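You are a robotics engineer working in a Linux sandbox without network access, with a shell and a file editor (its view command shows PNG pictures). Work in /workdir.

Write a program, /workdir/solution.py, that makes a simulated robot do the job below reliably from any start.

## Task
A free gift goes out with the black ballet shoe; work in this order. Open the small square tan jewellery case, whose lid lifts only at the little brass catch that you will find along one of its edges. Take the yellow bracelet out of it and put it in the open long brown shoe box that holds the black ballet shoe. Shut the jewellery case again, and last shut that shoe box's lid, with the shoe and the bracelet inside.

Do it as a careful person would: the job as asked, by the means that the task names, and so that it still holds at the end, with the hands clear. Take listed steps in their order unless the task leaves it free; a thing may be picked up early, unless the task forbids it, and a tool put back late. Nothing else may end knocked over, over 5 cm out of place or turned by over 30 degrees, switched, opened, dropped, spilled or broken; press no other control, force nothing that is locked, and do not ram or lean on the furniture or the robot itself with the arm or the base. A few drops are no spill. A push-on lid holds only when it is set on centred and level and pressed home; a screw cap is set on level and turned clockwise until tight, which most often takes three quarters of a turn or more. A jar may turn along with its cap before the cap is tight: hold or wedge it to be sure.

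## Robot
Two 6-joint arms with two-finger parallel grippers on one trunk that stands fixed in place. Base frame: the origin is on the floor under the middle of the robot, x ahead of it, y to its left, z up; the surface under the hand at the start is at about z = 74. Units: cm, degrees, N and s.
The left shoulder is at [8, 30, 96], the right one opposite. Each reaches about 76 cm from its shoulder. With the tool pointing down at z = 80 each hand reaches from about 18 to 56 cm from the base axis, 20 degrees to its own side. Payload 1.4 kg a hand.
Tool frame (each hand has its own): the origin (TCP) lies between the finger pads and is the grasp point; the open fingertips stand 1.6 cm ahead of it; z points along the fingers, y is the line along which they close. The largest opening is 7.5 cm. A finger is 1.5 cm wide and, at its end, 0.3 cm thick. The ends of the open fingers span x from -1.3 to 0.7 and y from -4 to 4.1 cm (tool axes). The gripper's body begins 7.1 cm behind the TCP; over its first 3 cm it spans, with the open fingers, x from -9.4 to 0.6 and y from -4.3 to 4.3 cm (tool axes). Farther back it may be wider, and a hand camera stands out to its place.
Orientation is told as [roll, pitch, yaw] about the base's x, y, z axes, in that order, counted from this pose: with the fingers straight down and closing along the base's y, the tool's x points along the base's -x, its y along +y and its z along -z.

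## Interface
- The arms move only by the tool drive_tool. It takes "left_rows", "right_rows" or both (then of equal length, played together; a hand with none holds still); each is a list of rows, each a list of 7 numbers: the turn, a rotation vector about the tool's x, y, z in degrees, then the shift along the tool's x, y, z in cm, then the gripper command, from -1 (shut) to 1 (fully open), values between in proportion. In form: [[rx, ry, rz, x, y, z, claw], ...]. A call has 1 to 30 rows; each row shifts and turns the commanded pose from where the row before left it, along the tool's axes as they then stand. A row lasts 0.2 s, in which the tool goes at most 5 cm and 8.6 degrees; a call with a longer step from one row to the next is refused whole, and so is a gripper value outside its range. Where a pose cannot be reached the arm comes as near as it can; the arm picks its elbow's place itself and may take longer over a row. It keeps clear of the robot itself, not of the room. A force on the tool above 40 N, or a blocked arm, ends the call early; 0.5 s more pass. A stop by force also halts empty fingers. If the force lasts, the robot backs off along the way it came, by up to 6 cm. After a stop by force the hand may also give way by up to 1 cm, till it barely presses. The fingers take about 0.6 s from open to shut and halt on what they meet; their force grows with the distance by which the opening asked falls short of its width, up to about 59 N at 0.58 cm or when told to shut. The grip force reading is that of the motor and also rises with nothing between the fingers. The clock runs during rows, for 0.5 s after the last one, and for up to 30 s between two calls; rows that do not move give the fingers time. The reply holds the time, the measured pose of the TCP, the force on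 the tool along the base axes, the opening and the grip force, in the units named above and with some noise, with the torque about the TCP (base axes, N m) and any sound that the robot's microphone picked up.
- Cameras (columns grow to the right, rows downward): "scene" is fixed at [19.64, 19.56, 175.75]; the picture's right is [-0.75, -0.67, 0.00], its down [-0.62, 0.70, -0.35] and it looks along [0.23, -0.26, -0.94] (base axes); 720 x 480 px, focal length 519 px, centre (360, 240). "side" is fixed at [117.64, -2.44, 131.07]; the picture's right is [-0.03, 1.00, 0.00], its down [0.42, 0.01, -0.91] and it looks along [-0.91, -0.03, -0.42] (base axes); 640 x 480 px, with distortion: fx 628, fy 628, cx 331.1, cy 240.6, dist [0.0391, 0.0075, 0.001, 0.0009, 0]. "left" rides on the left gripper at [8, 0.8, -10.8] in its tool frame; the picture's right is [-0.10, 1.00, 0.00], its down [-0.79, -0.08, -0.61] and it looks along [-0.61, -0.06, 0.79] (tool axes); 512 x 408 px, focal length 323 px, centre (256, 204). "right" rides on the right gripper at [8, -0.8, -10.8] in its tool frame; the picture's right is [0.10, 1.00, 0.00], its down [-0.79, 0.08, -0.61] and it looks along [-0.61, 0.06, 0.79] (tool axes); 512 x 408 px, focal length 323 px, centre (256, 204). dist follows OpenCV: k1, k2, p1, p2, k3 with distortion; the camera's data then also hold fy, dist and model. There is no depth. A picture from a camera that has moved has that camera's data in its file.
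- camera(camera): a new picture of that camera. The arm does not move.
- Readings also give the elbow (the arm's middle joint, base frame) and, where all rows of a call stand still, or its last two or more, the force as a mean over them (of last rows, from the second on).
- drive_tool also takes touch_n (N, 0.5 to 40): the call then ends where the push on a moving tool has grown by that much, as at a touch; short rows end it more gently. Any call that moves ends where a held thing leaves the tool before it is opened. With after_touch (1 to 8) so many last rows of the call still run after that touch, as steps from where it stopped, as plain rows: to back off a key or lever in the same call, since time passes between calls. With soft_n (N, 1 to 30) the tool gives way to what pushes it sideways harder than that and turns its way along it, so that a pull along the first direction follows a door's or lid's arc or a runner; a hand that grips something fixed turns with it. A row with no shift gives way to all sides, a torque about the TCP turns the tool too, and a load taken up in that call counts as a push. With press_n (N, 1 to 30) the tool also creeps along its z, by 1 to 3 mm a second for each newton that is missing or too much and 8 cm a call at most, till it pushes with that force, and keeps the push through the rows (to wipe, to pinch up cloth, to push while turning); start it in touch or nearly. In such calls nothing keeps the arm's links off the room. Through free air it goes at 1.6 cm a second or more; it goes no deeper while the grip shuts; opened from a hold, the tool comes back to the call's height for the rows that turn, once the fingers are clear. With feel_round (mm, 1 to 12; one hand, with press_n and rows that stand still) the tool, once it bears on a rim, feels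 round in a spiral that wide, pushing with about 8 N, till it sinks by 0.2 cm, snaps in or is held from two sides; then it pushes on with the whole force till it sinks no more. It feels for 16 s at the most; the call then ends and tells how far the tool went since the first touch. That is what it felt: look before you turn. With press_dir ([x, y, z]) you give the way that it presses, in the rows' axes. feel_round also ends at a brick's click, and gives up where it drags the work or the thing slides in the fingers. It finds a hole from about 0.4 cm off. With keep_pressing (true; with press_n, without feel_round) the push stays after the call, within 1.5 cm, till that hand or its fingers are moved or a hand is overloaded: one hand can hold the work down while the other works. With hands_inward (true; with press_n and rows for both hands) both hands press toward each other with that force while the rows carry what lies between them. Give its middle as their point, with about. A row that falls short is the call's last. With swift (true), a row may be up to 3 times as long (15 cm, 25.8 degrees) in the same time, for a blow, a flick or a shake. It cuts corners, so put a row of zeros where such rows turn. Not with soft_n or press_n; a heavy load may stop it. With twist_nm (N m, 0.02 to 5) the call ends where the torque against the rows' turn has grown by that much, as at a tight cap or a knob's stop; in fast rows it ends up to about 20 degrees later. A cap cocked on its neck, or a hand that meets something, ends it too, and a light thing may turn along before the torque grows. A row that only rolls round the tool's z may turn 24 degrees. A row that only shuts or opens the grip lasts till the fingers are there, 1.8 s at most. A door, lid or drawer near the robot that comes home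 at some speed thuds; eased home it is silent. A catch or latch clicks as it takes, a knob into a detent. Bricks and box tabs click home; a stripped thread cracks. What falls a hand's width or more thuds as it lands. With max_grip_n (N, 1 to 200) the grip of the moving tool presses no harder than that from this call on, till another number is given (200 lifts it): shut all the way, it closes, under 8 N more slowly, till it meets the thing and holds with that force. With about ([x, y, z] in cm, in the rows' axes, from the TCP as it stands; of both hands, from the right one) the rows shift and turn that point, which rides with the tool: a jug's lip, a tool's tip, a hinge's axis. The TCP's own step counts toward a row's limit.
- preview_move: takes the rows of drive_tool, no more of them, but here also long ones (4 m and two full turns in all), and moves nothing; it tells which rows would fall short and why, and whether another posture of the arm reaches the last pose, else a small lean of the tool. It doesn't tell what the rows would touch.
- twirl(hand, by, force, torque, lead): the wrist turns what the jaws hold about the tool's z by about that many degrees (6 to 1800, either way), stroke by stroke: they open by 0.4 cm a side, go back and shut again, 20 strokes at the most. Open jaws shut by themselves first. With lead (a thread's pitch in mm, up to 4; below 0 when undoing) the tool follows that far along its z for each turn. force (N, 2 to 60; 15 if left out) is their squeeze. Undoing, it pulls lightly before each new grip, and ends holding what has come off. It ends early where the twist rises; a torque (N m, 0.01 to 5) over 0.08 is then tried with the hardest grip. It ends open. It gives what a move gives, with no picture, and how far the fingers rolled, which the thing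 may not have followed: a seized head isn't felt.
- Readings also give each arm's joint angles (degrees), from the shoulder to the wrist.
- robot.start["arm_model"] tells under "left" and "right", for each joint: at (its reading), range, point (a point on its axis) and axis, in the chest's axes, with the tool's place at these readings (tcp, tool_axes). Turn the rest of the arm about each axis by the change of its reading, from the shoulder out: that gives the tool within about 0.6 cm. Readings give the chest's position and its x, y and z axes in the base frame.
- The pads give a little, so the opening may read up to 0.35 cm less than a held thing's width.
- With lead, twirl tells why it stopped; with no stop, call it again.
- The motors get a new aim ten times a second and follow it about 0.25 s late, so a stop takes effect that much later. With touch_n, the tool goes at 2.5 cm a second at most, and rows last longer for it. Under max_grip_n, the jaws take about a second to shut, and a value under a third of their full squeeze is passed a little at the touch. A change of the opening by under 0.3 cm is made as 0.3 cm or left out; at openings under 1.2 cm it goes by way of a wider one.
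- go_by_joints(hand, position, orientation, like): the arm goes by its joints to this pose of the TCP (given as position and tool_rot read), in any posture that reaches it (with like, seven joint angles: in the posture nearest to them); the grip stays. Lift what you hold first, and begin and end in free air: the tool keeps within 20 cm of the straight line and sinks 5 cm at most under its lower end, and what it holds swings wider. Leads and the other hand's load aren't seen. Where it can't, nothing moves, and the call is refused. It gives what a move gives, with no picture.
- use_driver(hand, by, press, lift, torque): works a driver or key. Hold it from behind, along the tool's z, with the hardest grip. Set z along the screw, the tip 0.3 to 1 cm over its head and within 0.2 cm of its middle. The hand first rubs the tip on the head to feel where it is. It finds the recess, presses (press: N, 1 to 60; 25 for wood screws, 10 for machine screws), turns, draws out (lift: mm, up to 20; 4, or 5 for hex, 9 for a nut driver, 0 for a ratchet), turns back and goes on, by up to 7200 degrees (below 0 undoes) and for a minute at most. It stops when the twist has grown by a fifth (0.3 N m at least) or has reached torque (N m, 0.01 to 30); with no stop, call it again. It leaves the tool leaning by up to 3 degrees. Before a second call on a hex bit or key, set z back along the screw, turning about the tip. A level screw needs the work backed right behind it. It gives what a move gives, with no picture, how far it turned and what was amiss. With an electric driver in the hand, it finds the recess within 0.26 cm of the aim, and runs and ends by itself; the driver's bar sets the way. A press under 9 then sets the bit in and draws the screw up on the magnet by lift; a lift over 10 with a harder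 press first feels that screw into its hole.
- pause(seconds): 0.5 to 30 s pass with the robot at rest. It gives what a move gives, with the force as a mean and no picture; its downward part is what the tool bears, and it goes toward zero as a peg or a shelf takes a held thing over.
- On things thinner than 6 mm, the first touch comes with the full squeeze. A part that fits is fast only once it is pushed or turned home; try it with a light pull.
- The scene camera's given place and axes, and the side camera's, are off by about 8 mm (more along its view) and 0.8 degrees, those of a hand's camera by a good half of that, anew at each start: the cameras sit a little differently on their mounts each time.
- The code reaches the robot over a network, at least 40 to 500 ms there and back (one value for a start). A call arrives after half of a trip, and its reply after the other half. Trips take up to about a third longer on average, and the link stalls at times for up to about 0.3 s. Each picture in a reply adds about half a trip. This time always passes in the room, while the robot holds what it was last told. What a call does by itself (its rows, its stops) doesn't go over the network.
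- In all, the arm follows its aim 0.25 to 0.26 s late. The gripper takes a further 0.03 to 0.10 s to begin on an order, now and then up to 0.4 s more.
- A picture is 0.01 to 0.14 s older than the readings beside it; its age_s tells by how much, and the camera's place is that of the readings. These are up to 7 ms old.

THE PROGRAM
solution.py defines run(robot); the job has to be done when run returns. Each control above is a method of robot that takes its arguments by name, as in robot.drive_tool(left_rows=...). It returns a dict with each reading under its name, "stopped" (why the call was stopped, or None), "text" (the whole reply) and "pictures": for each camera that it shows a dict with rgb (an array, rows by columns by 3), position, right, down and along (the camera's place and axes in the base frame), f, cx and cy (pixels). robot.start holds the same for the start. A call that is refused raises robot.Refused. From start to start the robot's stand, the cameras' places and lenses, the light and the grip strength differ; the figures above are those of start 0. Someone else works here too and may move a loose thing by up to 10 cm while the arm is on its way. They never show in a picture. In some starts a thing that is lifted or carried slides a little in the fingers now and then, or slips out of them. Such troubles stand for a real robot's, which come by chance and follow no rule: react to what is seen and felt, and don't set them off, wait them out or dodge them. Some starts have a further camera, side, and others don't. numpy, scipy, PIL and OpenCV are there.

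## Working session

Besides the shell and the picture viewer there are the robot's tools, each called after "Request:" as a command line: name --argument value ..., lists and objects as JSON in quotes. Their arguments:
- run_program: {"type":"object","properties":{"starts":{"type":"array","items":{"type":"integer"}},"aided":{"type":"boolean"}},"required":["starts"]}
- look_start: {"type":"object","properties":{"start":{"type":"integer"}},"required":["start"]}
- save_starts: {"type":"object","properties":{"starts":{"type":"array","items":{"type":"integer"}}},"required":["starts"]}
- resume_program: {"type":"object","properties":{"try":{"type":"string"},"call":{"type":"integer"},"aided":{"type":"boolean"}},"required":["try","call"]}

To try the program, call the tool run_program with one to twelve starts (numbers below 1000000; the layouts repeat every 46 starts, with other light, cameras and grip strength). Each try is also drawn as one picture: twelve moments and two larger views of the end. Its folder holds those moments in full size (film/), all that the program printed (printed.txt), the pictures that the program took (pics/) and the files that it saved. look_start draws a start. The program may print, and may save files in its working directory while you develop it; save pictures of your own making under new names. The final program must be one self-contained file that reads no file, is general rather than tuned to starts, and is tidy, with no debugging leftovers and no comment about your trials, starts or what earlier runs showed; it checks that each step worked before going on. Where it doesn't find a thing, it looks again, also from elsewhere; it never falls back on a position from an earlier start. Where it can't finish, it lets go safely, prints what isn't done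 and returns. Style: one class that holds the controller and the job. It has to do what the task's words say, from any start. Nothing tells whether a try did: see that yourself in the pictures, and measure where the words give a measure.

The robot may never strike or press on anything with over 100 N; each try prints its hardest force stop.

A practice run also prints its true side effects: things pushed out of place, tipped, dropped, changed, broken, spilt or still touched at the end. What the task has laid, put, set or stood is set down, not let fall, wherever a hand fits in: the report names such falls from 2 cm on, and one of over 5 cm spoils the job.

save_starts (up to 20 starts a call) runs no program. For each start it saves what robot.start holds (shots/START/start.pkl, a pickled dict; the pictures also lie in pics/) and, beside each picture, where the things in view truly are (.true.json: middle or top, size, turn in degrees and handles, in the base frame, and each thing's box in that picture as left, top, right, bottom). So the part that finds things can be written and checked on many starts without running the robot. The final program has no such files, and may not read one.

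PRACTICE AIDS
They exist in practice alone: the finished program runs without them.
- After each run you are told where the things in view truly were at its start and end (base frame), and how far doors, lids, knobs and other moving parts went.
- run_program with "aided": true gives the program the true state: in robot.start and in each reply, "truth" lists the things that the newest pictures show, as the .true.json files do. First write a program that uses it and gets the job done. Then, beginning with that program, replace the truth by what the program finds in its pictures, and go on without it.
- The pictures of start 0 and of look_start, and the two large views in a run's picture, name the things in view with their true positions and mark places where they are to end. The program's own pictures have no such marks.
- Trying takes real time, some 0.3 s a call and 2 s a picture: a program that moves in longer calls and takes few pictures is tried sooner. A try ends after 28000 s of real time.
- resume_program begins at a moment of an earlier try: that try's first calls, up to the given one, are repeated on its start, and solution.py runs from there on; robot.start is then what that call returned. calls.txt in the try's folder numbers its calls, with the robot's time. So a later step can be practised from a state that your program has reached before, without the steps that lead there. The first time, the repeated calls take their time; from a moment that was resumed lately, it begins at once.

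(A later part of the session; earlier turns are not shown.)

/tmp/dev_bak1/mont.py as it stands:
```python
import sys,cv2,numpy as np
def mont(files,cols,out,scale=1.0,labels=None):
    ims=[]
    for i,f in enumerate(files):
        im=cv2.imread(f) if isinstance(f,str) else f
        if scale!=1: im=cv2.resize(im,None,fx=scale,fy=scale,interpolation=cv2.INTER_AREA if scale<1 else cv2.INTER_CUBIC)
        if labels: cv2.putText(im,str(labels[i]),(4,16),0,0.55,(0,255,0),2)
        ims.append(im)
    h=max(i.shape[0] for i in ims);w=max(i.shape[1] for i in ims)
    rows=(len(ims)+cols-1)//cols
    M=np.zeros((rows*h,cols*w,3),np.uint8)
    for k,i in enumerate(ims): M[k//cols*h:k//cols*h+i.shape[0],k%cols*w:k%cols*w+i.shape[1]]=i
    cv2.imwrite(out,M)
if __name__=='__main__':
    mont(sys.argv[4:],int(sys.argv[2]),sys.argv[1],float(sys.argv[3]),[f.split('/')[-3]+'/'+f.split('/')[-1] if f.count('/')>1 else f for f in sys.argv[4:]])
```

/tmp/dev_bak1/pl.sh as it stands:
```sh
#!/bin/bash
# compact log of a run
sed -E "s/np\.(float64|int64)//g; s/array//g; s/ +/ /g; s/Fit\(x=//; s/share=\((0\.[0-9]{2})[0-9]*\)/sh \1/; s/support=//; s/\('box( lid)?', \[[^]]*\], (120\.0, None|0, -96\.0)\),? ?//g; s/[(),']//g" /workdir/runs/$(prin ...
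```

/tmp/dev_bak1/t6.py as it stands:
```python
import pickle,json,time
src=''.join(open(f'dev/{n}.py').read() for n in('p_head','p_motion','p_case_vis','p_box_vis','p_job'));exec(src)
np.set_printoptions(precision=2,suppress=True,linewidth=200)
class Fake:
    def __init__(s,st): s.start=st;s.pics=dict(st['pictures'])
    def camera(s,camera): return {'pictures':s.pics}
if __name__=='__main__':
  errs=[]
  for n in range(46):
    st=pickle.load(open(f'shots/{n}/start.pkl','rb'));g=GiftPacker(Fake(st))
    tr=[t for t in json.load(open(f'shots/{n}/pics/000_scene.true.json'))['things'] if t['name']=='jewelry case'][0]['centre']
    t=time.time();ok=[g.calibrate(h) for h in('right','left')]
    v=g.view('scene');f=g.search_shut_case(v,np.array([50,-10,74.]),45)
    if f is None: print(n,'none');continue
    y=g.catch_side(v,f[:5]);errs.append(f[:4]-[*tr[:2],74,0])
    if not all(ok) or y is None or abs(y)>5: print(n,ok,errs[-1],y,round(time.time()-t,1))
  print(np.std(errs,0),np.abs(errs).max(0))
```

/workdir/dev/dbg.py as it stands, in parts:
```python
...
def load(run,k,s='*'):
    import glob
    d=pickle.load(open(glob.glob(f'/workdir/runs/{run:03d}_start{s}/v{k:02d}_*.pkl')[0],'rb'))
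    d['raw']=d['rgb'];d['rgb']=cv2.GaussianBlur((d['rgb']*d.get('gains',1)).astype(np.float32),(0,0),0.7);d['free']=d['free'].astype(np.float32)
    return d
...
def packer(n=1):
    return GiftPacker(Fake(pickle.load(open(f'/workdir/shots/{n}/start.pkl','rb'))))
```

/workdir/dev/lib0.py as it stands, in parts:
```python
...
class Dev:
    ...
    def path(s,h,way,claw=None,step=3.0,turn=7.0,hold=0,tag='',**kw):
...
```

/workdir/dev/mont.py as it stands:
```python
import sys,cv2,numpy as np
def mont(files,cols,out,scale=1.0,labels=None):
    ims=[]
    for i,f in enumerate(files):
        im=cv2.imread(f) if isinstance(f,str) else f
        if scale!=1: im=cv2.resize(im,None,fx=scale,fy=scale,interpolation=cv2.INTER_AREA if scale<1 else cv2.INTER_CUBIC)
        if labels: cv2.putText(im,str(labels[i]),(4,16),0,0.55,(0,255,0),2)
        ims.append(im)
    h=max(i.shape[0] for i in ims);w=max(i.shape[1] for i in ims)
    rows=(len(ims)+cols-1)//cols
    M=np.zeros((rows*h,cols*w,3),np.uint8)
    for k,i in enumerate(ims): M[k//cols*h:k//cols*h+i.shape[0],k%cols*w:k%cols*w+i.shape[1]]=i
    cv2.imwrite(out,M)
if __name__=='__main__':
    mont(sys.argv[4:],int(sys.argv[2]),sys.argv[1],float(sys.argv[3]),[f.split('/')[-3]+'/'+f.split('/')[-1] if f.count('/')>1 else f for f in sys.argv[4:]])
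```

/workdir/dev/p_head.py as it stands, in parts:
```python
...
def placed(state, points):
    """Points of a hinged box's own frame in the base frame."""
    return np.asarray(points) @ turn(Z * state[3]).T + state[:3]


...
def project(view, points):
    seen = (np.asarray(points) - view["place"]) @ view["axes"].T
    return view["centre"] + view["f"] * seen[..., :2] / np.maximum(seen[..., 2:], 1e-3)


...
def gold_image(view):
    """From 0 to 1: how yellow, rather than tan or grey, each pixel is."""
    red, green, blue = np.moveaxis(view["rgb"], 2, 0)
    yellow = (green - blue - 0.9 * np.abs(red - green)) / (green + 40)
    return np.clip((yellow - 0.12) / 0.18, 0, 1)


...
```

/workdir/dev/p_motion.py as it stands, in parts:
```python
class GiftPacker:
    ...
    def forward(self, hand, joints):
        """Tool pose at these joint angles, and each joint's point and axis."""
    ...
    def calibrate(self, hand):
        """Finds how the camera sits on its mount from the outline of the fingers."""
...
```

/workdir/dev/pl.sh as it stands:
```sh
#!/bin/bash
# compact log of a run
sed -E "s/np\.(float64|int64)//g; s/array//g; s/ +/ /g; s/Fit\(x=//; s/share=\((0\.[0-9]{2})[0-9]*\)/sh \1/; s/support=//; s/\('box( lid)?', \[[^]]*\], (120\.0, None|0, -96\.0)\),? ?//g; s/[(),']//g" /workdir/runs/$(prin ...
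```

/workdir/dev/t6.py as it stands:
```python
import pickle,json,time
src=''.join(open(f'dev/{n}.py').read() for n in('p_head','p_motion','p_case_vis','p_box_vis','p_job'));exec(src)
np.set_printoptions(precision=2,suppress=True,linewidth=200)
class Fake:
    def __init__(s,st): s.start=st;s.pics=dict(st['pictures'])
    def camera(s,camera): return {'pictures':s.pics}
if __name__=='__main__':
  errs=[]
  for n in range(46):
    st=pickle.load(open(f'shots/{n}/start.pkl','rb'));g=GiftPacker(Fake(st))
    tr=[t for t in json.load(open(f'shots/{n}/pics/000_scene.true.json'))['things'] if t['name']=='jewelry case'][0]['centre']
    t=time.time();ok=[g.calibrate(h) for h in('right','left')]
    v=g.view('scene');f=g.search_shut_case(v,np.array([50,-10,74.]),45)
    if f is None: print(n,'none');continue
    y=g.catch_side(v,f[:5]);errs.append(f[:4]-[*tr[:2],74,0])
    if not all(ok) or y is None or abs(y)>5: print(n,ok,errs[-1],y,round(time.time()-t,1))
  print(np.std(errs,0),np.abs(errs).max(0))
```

Request:
run_program --starts '[2,4,5,7,10,11]' --aided true

```text
start 2: the program ran to its end; ended at 190 s after 105 calls; force stops 0; side effects: none; picture: runs/012_start2/film.png
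truly, at the start (base frame, cm): jewelry case lid middle [53.0, -15.1, 78.0], turned to -0.0 degrees (shut 0.0, open 100.0); long shoe box top [46.9, 21.2, 74.3], turned -96.0 degrees; long shoe box lid middle [46.0, 11.4, 90.6], turned to 120.0 degrees (shut 0.0, open 150.0); slide sandal middle [49.9, 35.4, 87.5], turned -91.0 degrees; narrow shoe box lid middle [52.3, 35.6, 84.2], turned to -0.0 degrees (shut 0.0, open 150.0); long shoe box middle [46.1, 21.3, 79.1], turned -96.0 degrees; ballet shoe middle [46.9, 20.9, 77.4], turned -90.0 degrees; narrow shoe box middle [52.3, 34.9, 79.1], turned -93.0 degrees; jewelry case middle [53.0, -15.0, 75.4], turned 0.0 degrees; sneaker middle [54.3, 49.9, 92.8], turned -87.0 degrees; small carton lid middle [55.8, 53.2, 86.8], turned to -0.0 degrees (shut 0.0, open 150.0); small carton middle [55.8, 54.0, 80.3], turned -89.0 degrees; UV shoe sanitizer start key middle [69.4, -42.0, 79.6], slid to -0.0 (shut 0.0, open 0.5); jewelled sandal middle [79.2, 12.5, 86.7], turned -96.0 degrees; worn shoe box lid middle [78.0, 10.2, 84.2], turned to -0.0 degrees (shut 0.0, open 150.0); worn shoe box middle [78.8, 12.4, 79.1], turned -96.0 degrees
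truly, at the end (base frame, cm): jewelry case lid middle [53.1, -14.8, 78.0], turned to -0.0 degrees (shut 0.0, open 100.0); long shoe box lid middle [47.0, 21.9, 84.3], turned to -0.0 degrees (shut 0.0, open 150.0); jewelry case middle [53.1, -14.7, 75.4], turned 1.0 degrees; slide sandal middle [49.9, 35.4, 87.5], turned -91.0 degrees; long shoe box middle [46.1, 21.3, 79.1], turned -95.0 degrees; UV shoe sanitizer start key middle [69.4, -42.0, 79.6], slid to -0.0 (shut 0.0, open 0.5); narrow shoe box lid middle [52.3, 35.6, 84.2], turned to -0.0 degrees (shut 0.0, open 150.0); ballet shoe middle [46.9, 20.9, 77.4], turned -90.0 degrees; narrow shoe box middle [52.3, 34.9, 79.1], turned -93.0 degrees; wash dish middle [85.0, -17.0, 76.3], turned -90.0 degrees; sneaker middle [54.3, 49.9, 92.8], turned -87.0 degrees; UV shoe sanitizer middle [88.2, -36.0, 81.7], turned -90.0 degrees; worn shoe box lid middle [78.0, 10.2, 84.2], turned to -0.0 degrees (shut 0.0, open 150.0); small carton lid middle [55.8, 53.2, 86.8], turned to -0.0 degrees (shut 0.0, open 150.0); jewelled sandal middle [79.2, 12.5, 86.7], turned -96.0 degrees; UV shoe sanitizer lid middle [91.8, -36.0, 90.4], turned to -0.0 degrees (shut 0.0, open 105.0)
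truly, parts that move: jewelry case lid turns from 0 (shut) to 100 (open) degrees: -0 at the start, -0 to 93.9 on the way, -0 at the end; long shoe box lid turns from 0 (shut) to 150 (open) degrees: 120 at the start, -0 to 120.1 on the way, -0 at the end; narrow shoe box lid turns from 0 (shut) to 150 (open) degrees: -0 at the start, -0 to -0 on the way, -0 at the end; small carton lid turns from 0 (shut) to 150 (open) degrees: -0 at the start, -0 to -0 on the way, -0 at the end; UV shoe sanitizer start key slides from 0 (shut) to 5 (open) mm: -0 at the start, -0 to -0 on the way, -0 at the end; worn shoe box lid turns from 0 (shut) to 150 (open) degrees: -0 at the start, -0 to -0 on the way, -0 at the end; UV shoe sanitizer lid turns from 0 (shut) to 105 (open) degrees: -0 at the start, -0 to -0 on the way, -0 at the end

start 4: the program ran to its end; ended at 200 s after 101 calls; force stops 0; side effects: none; picture: runs/012_start4/film.png
truly, at the start (base frame, cm): jewelry case lid middle [53.0, -25.1, 78.0], turned to -0.0 degrees (shut 0.0, open 100.0); long shoe box top [46.9, 11.2, 74.3], turned -96.0 degrees; long shoe box lid middle [46.0, 1.4, 90.6], turned to 120.0 degrees (shut 0.0, open 150.0); slide sandal middle [49.9, 25.4, 87.5], turned -91.0 degrees; jewelry case middle [53.0, -25.0, 75.4], turned 0.0 degrees; narrow shoe box lid middle [52.3, 25.6, 84.2], turned to -0.0 degrees (shut 0.0, open 150.0); narrow shoe box middle [52.3, 24.9, 79.1], turned -93.0 degrees; sneaker middle [54.3, 39.9, 92.8], turned -87.0 degrees; long shoe box middle [46.1, 11.3, 79.1], turned -96.0 degrees; ballet shoe middle [46.9, 10.9, 77.4], turned -90.0 degrees; small carton lid middle [55.8, 43.2, 86.8], turned to -0.0 degrees (shut 0.0, open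 150.0); small carton middle [55.8, 44.0, 80.3], turned -89.0 degrees; UV shoe sanitizer start key middle [69.4, -52.0, 79.6], slid to -0.0 (shut 0.0, open 0.5); ballet shoe middle [62.0, 52.6, 90.9], turned -88.0 degrees
truly, at the end (base frame, cm): jewelry case lid middle [53.0, -25.0, 78.0], turned to -0.0 degrees (shut 0.0, open 100.0); long shoe box lid middle [47.0, 11.9, 84.3], turned to -0.0 degrees (shut 0.0, open 150.0); jewelry case middle [53.0, -24.9, 75.4], turned 1.0 degrees; slide sandal middle [49.9, 25.4, 87.5], turned -91.0 degrees; long shoe box middle [46.1, 11.3, 79.1], turned -96.0 degrees; narrow shoe box lid middle [52.3, 25.6, 84.2], turned to -0.0 degrees (shut 0.0, open 150.0); ballet shoe middle [46.9, 10.9, 77.4], turned -90.0 degrees; narrow shoe box middle [52.3, 24.9, 79.1], turned -93.0 degrees; sneaker middle [54.3, 39.9, 92.8], turned -87.0 degrees; wash dish middle [85.0, -27.0, 76.3], turned -90.0 degrees; UV shoe sanitizer middle [88.2, -46.0, 81.7], turned -90.0 degrees; worn shoe box lid middle [78.0, 0.2, 84.2], turned to -0.0 degrees (shut 0.0, open 150.0); small carton lid middle [55.8, 43.2, 86.8], turned to -0.0 degrees (shut 0.0, open 150.0); jewelled sandal middle [79.2, 2.5, 86.7], turned -96.0 degrees; UV shoe sanitizer lid middle [91.8, -46.0, 90.4], turned to -0.0 degrees (shut 0.0, open 105.0)
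truly, parts that move: jewelry case lid turns from 0 (shut) to 100 (open) degrees: -0 at the start, -0 to 98.1 on the way, -0 at the end; long shoe box lid turns from 0 (shut) to 150 (open) degrees: 120 at the start, -0 to 120.1 on the way, -0 at the end; narrow shoe box lid turns from 0 (shut) to 150 (open) degrees: -0 at the start, -0 to -0 on the way, -0 at the end; small carton lid turns from 0 (shut) to 150 (open) degrees: -0 at the start, -0 to -0 on the way, -0 at the end; UV shoe sanitizer start key slides from 0 (shut) to 5 (open) mm: -0 at the start, -0 to -0 on the way, -0 at the end; worn shoe box lid turns from 0 (shut) to 150 (open) degrees: -0 at the start, -0 to -0 on the way, -0 at the end; UV shoe sanitizer lid turns from 0 (shut) to 105 (open) degrees: -0 at the start, -0 to -0 on the way, -0 at the end

start 5: the program ran to its end; ended at 178 s after 104 calls; force stops 0; side effects: none; picture: runs/012_start5/film.png
truly, at the start (base frame, cm): jewelry case lid middle [48.0, -20.1, 78.0], turned to -0.0 degrees (shut 0.0, open 100.0); long shoe box top [41.9, 16.2, 74.3], turned -96.0 degrees; long shoe box lid middle [41.0, 6.4, 90.6], turned to 120.0 degrees (shut 0.0, open 150.0); slide sandal middle [44.9, 30.4, 87.5], turned -91.0 degrees; narrow shoe box lid middle [47.3, 30.6, 84.2], turned to -0.0 degrees (shut 0.0, open 150.0); jewelry case middle [48.0, -20.0, 75.4], turned 0.0 degrees; narrow shoe box middle [47.3, 29.9, 79.1], turned -93.0 degrees; long shoe box middle [41.1, 16.3, 79.1], turned -96.0 degrees; ballet shoe middle [41.9, 15.9, 77.4], turned -90.0 degrees; sneaker middle [49.3, 44.9, 92.8], turned -87.0 degrees; small carton lid middle [50.8, 48.2, 86.8], turned to -0.0 degrees (shut 0.0, open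 150.0); small carton middle [50.8, 49.0, 80.3], turned -89.0 degrees; UV shoe sanitizer start key middle [64.4, -47.0, 79.6], slid to -0.0 (shut 0.0, open 0.5); UV shoe sanitizer middle [83.2, -41.0, 81.7], turned -90.0 degrees; wash dish middle [80.0, -22.0, 76.3], turned -90.0 degrees
truly, at the end (base frame, cm): jewelry case lid middle [48.1, -19.2, 78.0], turned to -0.0 degrees (shut 0.0, open 100.0); long shoe box lid middle [42.0, 16.9, 84.3], turned to -0.0 degrees (shut 0.0, open 150.0); jewelry case middle [48.1, -19.1, 75.4], turned 0.0 degrees; slide sandal middle [44.9, 30.4, 87.5], turned -91.0 degrees; long shoe box middle [41.1, 16.3, 79.1], turned -95.0 degrees; UV shoe sanitizer start key middle [64.4, -47.0, 79.6], slid to -0.0 (shut 0.0, open 0.5); narrow shoe box lid middle [47.3, 30.6, 84.2], turned to -0.0 degrees (shut 0.0, open 150.0); ballet shoe middle [41.9, 15.9, 77.4], turned -90.0 degrees; narrow shoe box middle [47.3, 29.9, 79.1], turned -93.0 degrees; wash dish middle [80.0, -22.0, 76.3], turned -90.0 degrees; UV shoe sanitizer middle [83.2, -41.0, 81.7], turned -90.0 degrees; sneaker middle [49.3, 44.9, 92.8], turned -87.0 degrees; worn shoe box lid middle [73.0, 5.2, 84.2], turned to -0.0 degrees (shut 0.0, open 150.0); jewelled sandal middle [74.2, 7.5, 86.7], turned -96.0 degrees; UV shoe sanitizer lid middle [86.8, -41.0, 90.4], turned to -0.0 degrees (shut 0.0, open 105.0); small carton lid middle [50.8, 48.2, 86.8], turned to -0.0 degrees (shut 0.0, open 150.0)
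truly, parts that move: jewelry case lid turns from 0 (shut) to 100 (open) degrees: -0 at the start, -0 to 97.9 on the way, -0 at the end; long shoe box lid turns from 0 (shut) to 150 (open) degrees: 120 at the start, -0 to 120 on the way, -0 at the end; narrow shoe box lid turns from 0 (shut) to 150 (open) degrees: -0 at the start, -0 to -0 on the way, -0 at the end; small carton lid turns from 0 (shut) to 150 (open) degrees: -0 at the start, -0 to -0 on the way, -0 at the end; UV shoe sanitizer start key slides from 0 (shut) to 5 (open) mm: -0 at the start, -0 to -0 on the way, -0 at the end; UV shoe sanitizer lid turns from 0 (shut) to 105 (open) degrees: -0 at the start, -0 to -0 on the way, -0 at the end; worn shoe box lid turns from 0 (shut) to 150 (open) degrees: -0 at the start, -0 to -0 on the way, -0 at the end

start 7: the program ran to its end; ended at 172 s after 100 calls; force stops 0; side effects: none; picture: runs/012_start7/film.png
truly, at the start (base frame, cm): jewelry case lid middle [53.0, -20.1, 78.0], turned to -0.0 degrees (shut 0.0, open 100.0); long shoe box top [46.9, 16.2, 74.3], turned -96.0 degrees; long shoe box lid middle [46.0, 6.4, 90.6], turned to 120.0 degrees (shut 0.0, open 150.0); slide sandal middle [49.9, 30.4, 87.5], turned -91.0 degrees; narrow shoe box lid middle [52.3, 30.6, 84.2], turned to -0.0 degrees (shut 0.0, open 150.0); narrow shoe box middle [52.3, 29.9, 79.1], turned -93.0 degrees; long shoe box middle [46.1, 16.3, 79.1], turned -96.0 degrees; ballet shoe middle [46.9, 15.9, 77.4], turned -90.0 degrees; sneaker middle [54.3, 44.9, 92.8], turned -87.0 degrees; jewelry case middle [53.0, -20.0, 75.4], turned 0.0 degrees; small carton lid middle [55.8, 48.2, 86.8], turned to -0.0 degrees (shut 0.0, open 150.0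); small carton middle [55.8, 49.0, 80.3], turned -89.0 degrees; jewelled sandal middle [79.2, 7.5, 86.7], turned -96.0 degrees
truly, at the end (base frame, cm): jewelry case lid middle [52.7, -19.8, 78.0], turned to -0.0 degrees (shut 0.0, open 100.0); long shoe box lid middle [47.0, 16.9, 84.3], turned to -0.0 degrees (shut 0.0, open 150.0); jewelry case middle [52.7, -19.7, 75.4], turned -1.0 degrees; slide sandal middle [49.9, 30.4, 87.5], turned -91.0 degrees; long shoe box middle [46.1, 16.3, 79.1], turned -95.0 degrees; narrow shoe box lid middle [52.3, 30.6, 84.2], turned to -0.0 degrees (shut 0.0, open 150.0); ballet shoe middle [46.9, 15.9, 77.4], turned -90.0 degrees; narrow shoe box middle [52.3, 29.9, 79.1], turned -93.0 degrees; UV shoe sanitizer middle [88.2, -41.0, 81.7], turned -90.0 degrees; sneaker middle [54.3, 44.9, 92.8], turned -87.0 degrees; UV shoe sanitizer lid middle [91.8, -41.0, 90.4], turned to -0.0 degrees (shut 0.0, open 105.0); worn shoe box lid middle [78.0, 5.2, 84.2], turned to -0.0 degrees (shut 0.0, open 150.0); small carton lid middle [55.8, 48.2, 86.8], turned to -0.0 degrees (shut 0.0, open 150.0); jewelled sandal middle [79.2, 7.5, 86.7], turned -96.0 degrees
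truly, parts that move: jewelry case lid turns from 0 (shut) to 100 (open) degrees: -0 at the start, -0 to 96.3 on the way, -0 at the end; long shoe box lid turns from 0 (shut) to 150 (open) degrees: 120 at the start, -0 to 120 on the way, -0 at the end; narrow shoe box lid turns from 0 (shut) to 150 (open) degrees: -0 at the start, -0 to -0 on the way, -0 at the end; small carton lid turns from 0 (shut) to 150 (open) degrees: -0 at the start, -0 to -0 on the way, -0 at the end; worn shoe box lid turns from 0 (shut) to 150 (open) degrees: -0 at the start, -0 to -0 on the way, -0 at the end; UV shoe sanitizer lid turns from 0 (shut) to 105 (open) degrees: -0 at the start, -0 to -0 on the way, -0 at the end; UV shoe sanitizer start key slides from 0 (shut) to 5 (open) mm: -0 at the start, -0 to -0 on the way, -0 at the end

start 10: the program ran to its end; ended at 177 s after 108 calls; force stops 0; side effects: none; picture: runs/012_start10/film.png
truly, at the start (base frame, cm): jewelry case lid middle [53.0, -15.1, 78.0], turned to -0.0 degrees (shut 0.0, open 100.0); long shoe box top [46.9, 21.2, 74.3], turned -96.0 degrees; long shoe box lid middle [46.0, 11.4, 90.6], turned to 120.0 degrees (shut 0.0, open 150.0); slide sandal middle [49.9, 35.4, 87.5], turned -91.0 degrees; narrow shoe box lid middle [52.3, 35.6, 84.2], turned to -0.0 degrees (shut 0.0, open 150.0); long shoe box middle [46.1, 21.3, 79.1], turned -96.0 degrees; ballet shoe middle [46.9, 20.9, 77.4], turned -90.0 degrees; narrow shoe box middle [52.3, 34.9, 79.1], turned -93.0 degrees; jewelry case middle [53.0, -15.0, 75.4], turned 0.0 degrees; sneaker middle [54.3, 49.9, 92.8], turned -87.0 degrees; small carton lid middle [55.8, 53.2, 86.8], turned to -0.0 degrees (shut 0.0, open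 150.0); small carton middle [55.8, 54.0, 80.3], turned -89.0 degrees; UV shoe sanitizer start key middle [69.4, -42.0, 79.6], slid to -0.0 (shut 0.0, open 0.5); jewelled sandal middle [79.2, 12.5, 86.7], turned -96.0 degrees; worn shoe box lid middle [78.0, 10.2, 84.2], turned to -0.0 degrees (shut 0.0, open 150.0); worn shoe box middle [78.8, 12.4, 79.1], turned -96.0 degrees
truly, at the end (base frame, cm): jewelry case lid middle [53.0, -14.8, 78.0], turned to -0.0 degrees (shut 0.0, open 100.0); long shoe box lid middle [47.0, 21.9, 84.3], turned to -0.0 degrees (shut 0.0, open 150.0); jewelry case middle [53.0, -14.7, 75.4], turned 1.0 degrees; slide sandal middle [49.9, 35.4, 87.5], turned -91.0 degrees; UV shoe sanitizer start key middle [69.4, -42.0, 79.6], slid to -0.0 (shut 0.0, open 0.5); long shoe box middle [46.1, 21.3, 79.1], turned -95.0 degrees; narrow shoe box lid middle [52.3, 35.6, 84.2], turned to -0.0 degrees (shut 0.0, open 150.0); ballet shoe middle [46.9, 20.9, 77.4], turned -90.0 degrees; narrow shoe box middle [52.3, 34.9, 79.1], turned -93.0 degrees; wash dish middle [85.0, -17.0, 76.3], turned -90.0 degrees; UV shoe sanitizer middle [88.2, -36.0, 81.7], turned -90.0 degrees; sneaker middle [54.3, 49.9, 92.8], turned -87.0 degrees; UV shoe sanitizer lid middle [91.8, -36.0, 90.4], turned to -0.0 degrees (shut 0.0, open 105.0); worn shoe box lid middle [78.0, 10.2, 84.2], turned to -0.0 degrees (shut 0.0, open 150.0); small carton lid middle [55.8, 53.2, 86.8], turned to -0.0 degrees (shut 0.0, open 150.0); jewelled sandal middle [79.2, 12.5, 86.7], turned -96.0 degrees
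truly, parts that move: jewelry case lid turns from 0 (shut) to 100 (open) degrees: -0 at the start, -0 to 96.9 on the way, -0 at the end; long shoe box lid turns from 0 (shut) to 150 (open) degrees: 120 at the start, -0 to 120 on the way, -0 at the end; narrow shoe box lid turns from 0 (shut) to 150 (open) degrees: -0 at the start, -0 to -0 on the way, -0 at the end; small carton lid turns from 0 (shut) to 150 (open) degrees: -0 at the start, -0 to -0 on the way, -0 at the end; UV shoe sanitizer start key slides from 0 (shut) to 5 (open) mm: -0 at the start, -0 to -0 on the way, -0 at the end; worn shoe box lid turns from 0 (shut) to 150 (open) degrees: -0 at the start, -0 to -0 on the way, -0 at the end; UV shoe sanitizer lid turns from 0 (shut) to 105 (open) degrees: -0 at the start, -0 to -0 on the way, -0 at the end

start 11: the program ran to its end; ended at 174 s after 105 calls; force stops 0; side effects: none; picture: runs/012_start11/film.png
truly, at the start (base frame, cm): jewelry case lid middle [53.0, -20.1, 78.0], turned to -0.0 degrees (shut 0.0, open 100.0); long shoe box top [46.9, 16.2, 74.3], turned -96.0 degrees; long shoe box lid middle [46.0, 6.4, 90.6], turned to 120.0 degrees (shut 0.0, open 150.0); slide sandal middle [49.9, 30.4, 87.5], turned -91.0 degrees; narrow shoe box lid middle [52.3, 30.6, 84.2], turned to -0.0 degrees (shut 0.0, open 150.0); narrow shoe box middle [52.3, 29.9, 79.1], turned -93.0 degrees; long shoe box middle [46.1, 16.3, 79.1], turned -96.0 degrees; ballet shoe middle [46.9, 15.9, 77.4], turned -90.0 degrees; jewelry case middle [53.0, -20.0, 75.4], turned 0.0 degrees; sneaker middle [54.3, 44.9, 92.8], turned -87.0 degrees; small carton lid middle [55.8, 48.2, 86.8], turned to -0.0 degrees (shut 0.0, open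 150.0); small carton middle [55.8, 49.0, 80.3], turned -89.0 degrees; UV shoe sanitizer start key middle [69.4, -47.0, 79.6], slid to -0.0 (shut 0.0, open 0.5); jewelled sandal middle [79.2, 7.5, 86.7], turned -96.0 degrees
truly, at the end (base frame, cm): jewelry case lid middle [53.2, -20.3, 78.0], turned to -0.0 degrees (shut 0.0, open 100.0); long shoe box top [46.9, 16.2, 74.3], turned -96.0 degrees; long shoe box lid middle [47.0, 16.9, 84.3], turned to -0.0 degrees (shut 0.0, open 150.0); jewelry case middle [53.2, -20.2, 75.4], turned 1.0 degrees; slide sandal middle [49.9, 30.4, 87.5], turned -91.0 degrees; long shoe box middle [46.1, 16.3, 79.1], turned -96.0 degrees; narrow shoe box lid middle [52.3, 30.6, 84.2], turned to -0.0 degrees (shut 0.0, open 150.0); ballet shoe middle [46.9, 15.9, 77.4], turned -90.0 degrees; narrow shoe box middle [52.3, 29.9, 79.1], turned -93.0 degrees; UV shoe sanitizer middle [88.2, -41.0, 81.7], turned -90.0 degrees; sneaker middle [54.3, 44.9, 92.8], turned -87.0 degrees; UV shoe sanitizer lid middle [91.8, -41.0, 90.4], turned to -0.0 degrees (shut 0.0, open 105.0); worn shoe box lid middle [78.0, 5.2, 84.2], turned to -0.0 degrees (shut 0.0, open 150.0); small carton lid middle [55.8, 48.2, 86.8], turned to -0.0 degrees (shut 0.0, open 150.0); jewelled sandal middle [79.2, 7.5, 86.7], turned -96.0 degrees
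truly, parts that move: jewelry case lid turns from 0 (shut) to 100 (open) degrees: -0 at the start, -0 to 91.9 on the way, -0 at the end; long shoe box lid turns from 0 (shut) to 150 (open) degrees: 120 at the start, -0 to 120 on the way, -0 at the end; narrow shoe box lid turns from 0 (shut) to 150 (open) degrees: -0 at the start, -0 to -0 on the way, -0 at the end; small carton lid turns from 0 (shut) to 150 (open) degrees: -0 at the start, -0 to -0 on the way, -0 at the end; UV shoe sanitizer start key slides from 0 (shut) to 5 (open) mm: -0 at the start, -0 to -0 on the way, -0 at the end; UV shoe sanitizer lid turns from 0 (shut) to 105 (open) degrees: -0 at the start, -0 to -0 on the way, -0 at the end; worn shoe box lid turns from 0 (shut) to 150 (open) degrees: -0 at the start, -0 to -0 on the way, -0 at the end
```

```bash
cd /workdir
cat > dev/key.sh <<'E'
#!/bin/bash
# key lines of each start of a run
for d in /workdir/runs/$(printf %03d $1)_start*; do s=${d##*start}; echo "## $s"
/workdir/dev/pl.sh $1 $s | grep -E "^(held|left sees|tip|gap|ring|Runtime|angles)|TEXT|False|None$" | cut -c1-140 | tr '\n' '|'; echo
/workdir/dev/pl.sh $1 $s | grep -o "bracelet \[[^]]*\] [0-9]*" | uniq | tail -3 | tr '\n' '|'; echo
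/workdir/dev/pl.sh $1 $s | grep -oE " w (0\.[3-9]|1\.[0-3])[0-9]*" | uniq | tr -d '\nw'; echo
done
E
chmod +x dev/key.sh; dev/key.sh 12 | sed -E 's/([0-9]\.[0-9]{2})[0-9]+/\1/g'
```

```text
## 10
gap [-8. 3.8 0.3] [ 47. 22.23 73.82 175.49 122.62]|ring [ 53.1 -14.42 75.16] 0.70|ring [ 53.05 -14.19 75.05] 0.61|held [0.2 2.94 0.92] [-0.26 -0.06 -0.96] 0.61|angles 5 -45 30|left sees [ 42.58 3.57 101.74] [43.29 2.98 99.66] [-0.34 -0.56 0.76] [-0.42 -0.54 0.73] 0.84| TEXT [heard: thud]|tip [ 0.38 -2.73 4.34] [ 0. -3. 4.25]| TEXT [heard: thud]|tip [ 3.18 -4.59 10.87] [ 3. -4.65 10.5 ]|
bracelet [54.8 16.8 78.6] 76|bracelet [54.4 17.1 77.4] 73|bracelet [54.5 17.4 77.2] 61|
  0.99  0.69
## 11
gap [-8. 3.95 0.3 ] [ 46.88 16.29 73.77 174.4 122.38]|ring [ 53.68 -20.52 74.68] 0.79|ring [ 53.67 -20.49 74.56] 0.80|held [0.05 2.88 0.97] [-0.25 -0.03 -0.97] 0.8|angles 5 -45 30|left sees [ 41.83 -2.14 101.9 ] [ 41.68 -1.8 101.08] [-0.36 -0.54 0.76] [-0.37 -0.62 0.69] 0.86| TEXT [heard: thud]|tip [ 0.26 -2.67 4.61] [ 0. -3. 4.25]| TEXT [heard: thud]|tip [ 2.92 -4.47 10.89] [ 3. -4.65 10.5 ]|
bracelet [54.7 11.1 78.0] 75|bracelet [54.0 11.4 77.4] 72|bracelet [54.0 11.8 76.9] 51|
  0.99  0.71
## 2
gap [-8. 3.95 0.3 ] [ 47.51 21.47 73.84 175.01 122.38]|ring [ 53.3 -15.09 74.42] 0.80|ring [ 53.48 -15.09 74.35] 0.78|held [0.07 2.85 0.94] [-0.26 -0.01 -0.96] 0.6|angles 5 -45 30|left sees [ 42.68 3.17 101.72] [ 43.41 3.73 102.31] [-0.35 -0.51 0.78] [-0.47 -0.53 0.71] 0.83| TEXT [heard: thud]|tip [ 0.46 -2.44 4.27] [ 0. -3. 4.25]| TEXT [heard: thud]|tip [ 2.7 -4.56 10.67] [ 3. -4.65 10.5 ]|
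bracelet [54.5 17.0 77.8] 79|bracelet [53.9 17.3 77.5] 75|bracelet [53.9 17.6 77.3] 65|
  0.93  0.9  0.7  0.69
## 4
gap [-8.5 3.9 0.3] [ 47.34 10.92 74.01 174.41 123.3 ]|ring [ 53.32 -24.64 74.73] 0.80|ring [ 53.45 -24.76 74.61] 0.80|held [-0.04 2.9 0.97] [-0.28 -0.04 -0.96] 0.75|angles 5 -45 30|left sees [ 42.59 -7.94 102.09] [ 42.94 -8.13 102.6 ] [-0.32 -0.54 0.78] [-0.37 -0.53 0.77] 0.86| TEXT [heard: thud]|tip [ 0.13 -2.83 4.09] [ 0. -3. 4.25]| TEXT [heard: thud]|tip [ 3.06 -4.33 10.55] [ 3. -4.65 10.5 ]|
bracelet [54.5 6.7 77.6] 77|bracelet [54.0 7.0 77.4] 72|bracelet [53.9 6.7 76.9] 51|
  0.91  0.72
## 5
 -> calibrate False|gap [-8. 3.9 0.3] [ 42.48 16.29 73.91 174.69 121.61]|ring [ 48.11 -19.17 74.59] 0.77|ring [ 48.28 -19.23 74.48] 0.80|held [0.03 2.87 0.93] [-0.27 -0.03 -0.96] 0.73|angles 5 -45 30|left sees [ 37.68 -2.11 102.14] [ 39.05 -2.83 102.4 ] [-0.34 -0.54 0.77] [-0.36 -0.54 0.76] 0.72| TEXT [heard: thud]|tip [ 0.05 -2.8 4.41] [ 0. -3. 4.25]| TEXT [heard: thud]|tip [ 2.95 -4.49 10.7 ] [ 3. -4.65 10.5 ]|
bracelet [48.3 12.0 79.3] 80|bracelet [48.2 12.2 77.7] 77|bracelet [47.2 12.7 77.3] 67|
  0.98  0.62
## 7
gap [-8.5 4. 0.3] [ 47.29 15.72 74.09 174.48 121.01]|ring [ 52.72 -19.56 74.79] 0.77|ring [ 52.94 -19.6 74.76] 0.71|held [0.06 2.91 1.01] [-0.28 -0.05 -0.96] 0.73|angles 5 -45 30|left sees [ 42.56 -2.56 102.49] [ 43.89 -3.3 102.48] [-0.33 -0.55 0.76] [-0.37 -0.61 0.7 ] 0.79| TEXT [heard: thud]|tip [ 0.23 -2.52 4.32] [ 0. -3. 4.25]| TEXT [heard: thud]|tip [ 2.92 -4.51 10.64] [ 3. -4.65 10.5 ]|
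bracelet [54.2 11.4 78.7] 73|bracelet [53.7 11.6 77.4] 71|bracelet [53.8 11.8 76.9] 51|
  0.98  0.97  0.96  0.65  0.64
```

```bash
cd /workdir/dev; for s in 2 4 5 7 10 11; do ./pl.sh 12 $s | grep -B3 -A6 "^left sees" | grep -o "VIEW [0-9]* #[0-9]* left" | awk '{printf "%s ", $2}'; echo; done
cat > t23.py <<'E'
exec(open('/workdir/dev/t6.py').read().split("if __name__")[0]);exec(open('/workdir/dev/dbg.py').read())
import sys,re,glob;sys.path.insert(0,'dev')
from mont import mont
run=int(sys.argv[1]);ims=[]
for f in sorted(glob.glob(f'runs/{run:03d}_start*/log.txt')):
    s=int(f.split('start')[1].split('/')[0]);L=open(f).read().split('left sees')
    if len(L)<2: continue
    ks=[int(k) for k in re.findall(r'VIEW (\d+) #\d+ left',L[1])[:3]]
    for k in ks[1:3]: ims.append(np.ascontiguousarray(load(run,k,s)['raw'][20:280,150:360,::-1]))
mont(ims,6,'dev/m1.png',1,['']*len(ims))
E
cd ..; python3 dev/t23.py 12
```

```text
17 18 19 20 
17 18 19 20 
17 18 19 20 
17 18 19 20 
17 18 19 20 
17 18 19 20 
```

View /workdir/dev/m1.png

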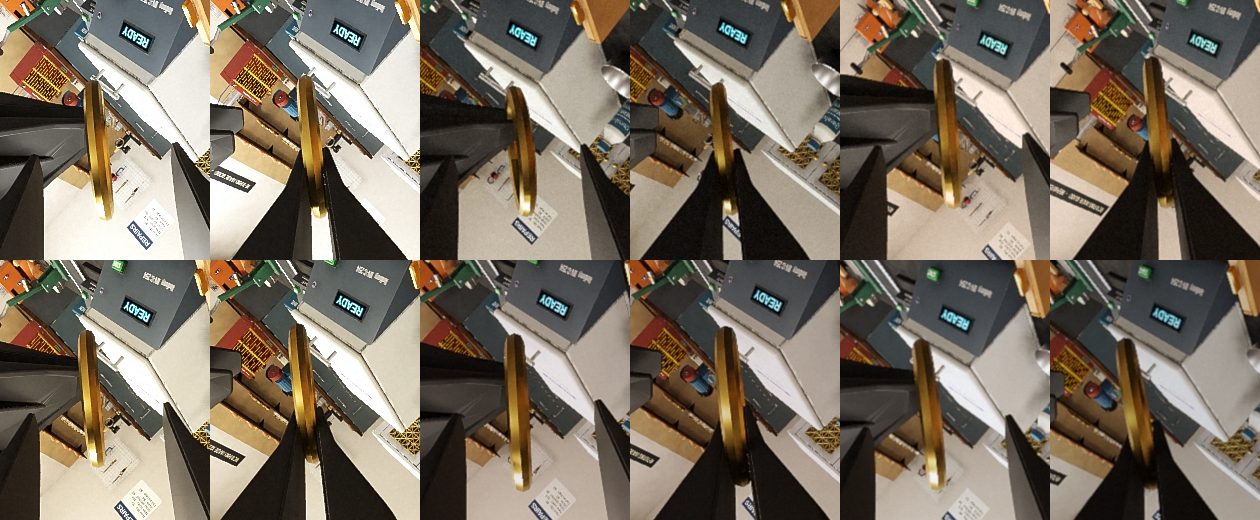

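```bash
cd /workdir; cat > dev/t24.py <<'E'
exec(open('/workdir/dev/t6.py').read().split("if __name__")[0]);exec(open('/workdir/dev/dbg.py').read())
import glob,re
g=packer(0);arm=g.model['right'];tip,tool,pts,lines=g.forward('right',np.array(arm['at']));print('wrist in tool',(pts[4:]-tip)@tool,lines[6]@tool)
for s in (2,4,5,7,10,11):
    g=packer(s);fs=sorted(glob.glob(f'runs/012_start{s}/v*.pkl'));out=[]
    for cam,ks in (('right',(1,6,9)),('left',(2,4,17))):
        for k in ks:
            d=load(12,k,s);g.view=lambda c:d;g.mount[cam]=np.zeros(6);g.width=lambda h:(6.0 if k==17 else 7.5)
            if k==17: d=load(12,15,s)
            if d['camera']!=cam: continue
            ok=g.calibrate(cam);out.append(f"{cam[0]}{k}:{g.mount[cam][:3].round(1)}" if ok else f'{cam[0]}{k}:FAIL')
    print(s,*out)
    left=[int(f.split('/v')[-1][:2]) for f in fs if 'left' in f];res=[]
    for k in (4,left[-2]):
        d=load(12,k,s);box=load(12,left[-1] if k>4 else 5,s)['box'];G=gold_image(d);m=np.zeros(G.shape,np.uint8)
        cv2.fillPoly(m,[project(d,placed(box,[[a*14.4,b*6.1,10.2] for a,b in((1,1),(1,-1),(-1,-1),(-1,1))])).astype(np.int32)],1)
        res.append([int(((G>t)*m).sum()) for t in (0.05,0.2,0.5)])
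    print('   gold in box before/after',res)
E
python3 dev/t24.py
```

```text
wrist in tool [[ -4.4   -0.06 -24.02]
 [ -8.35  -0.03 -16.62]
 [ -4.4   -0.   -13.09]] [0. 0. 1.]
2 r1:[ 0.1  0.1 -0.1] r6:[ 0.1  0.1 -0.1] r9:[ 0.2  0.1 -0.2] l2:[-0.5 -0.3  0.3] l4:[-0.5 -0.4  0.3]
   gold in box before/after [[2, 0, 0], [233, 140, 59]]
4 r1:[0.  0.1 0.2] r6:[0.  0.1 0.1] r9:[0.1 0.1 0.1] l2:[ 0.4  0.3 -0.6] l4:[ 0.4  0.4 -0.6]
   gold in box before/after [[286, 23, 0], [432, 226, 72]]
5 r1:[-0.3  0.2  0.6] r6:[-0.2  0.2  0.6] r9:[-0.2  0.2  0.6] l2:FAIL l4:[ 0.1 -0.  -0. ]
   gold in box before/after [[377, 54, 0], [333, 165, 82]]
7 r1:[0.4 0.  0.4] r6:[ 0.4 -0.1  0.4] r9:[ 0.5 -0.1  0.4] l2:[0.4 0.5 0.5] l4:[0.4 0.4 0.5]
   gold in box before/after [[459, 22, 0], [425, 161, 80]]
10 r1:[ 0.8  0.1 -0.1] r6:[ 0.8  0.  -0.1] r9:[ 0.8  0.  -0.2] l2:[ 0.1  0.  -0.1] l4:[ 0.2 -0.  -0.1]
   gold in box before/after [[320, 44, 0], [569, 131, 41]]
11 r1:[ 0.3  0.2 -0.1] r6:[ 0.4  0.2 -0.1] r9:[ 0.4  0.1 -0.1] l2:[ 0.6  0.5 -0.7] l4:[ 0.6  0.5 -0.6]
   gold in box before/after [[15, 0, 0], [184, 120, 40]]
```

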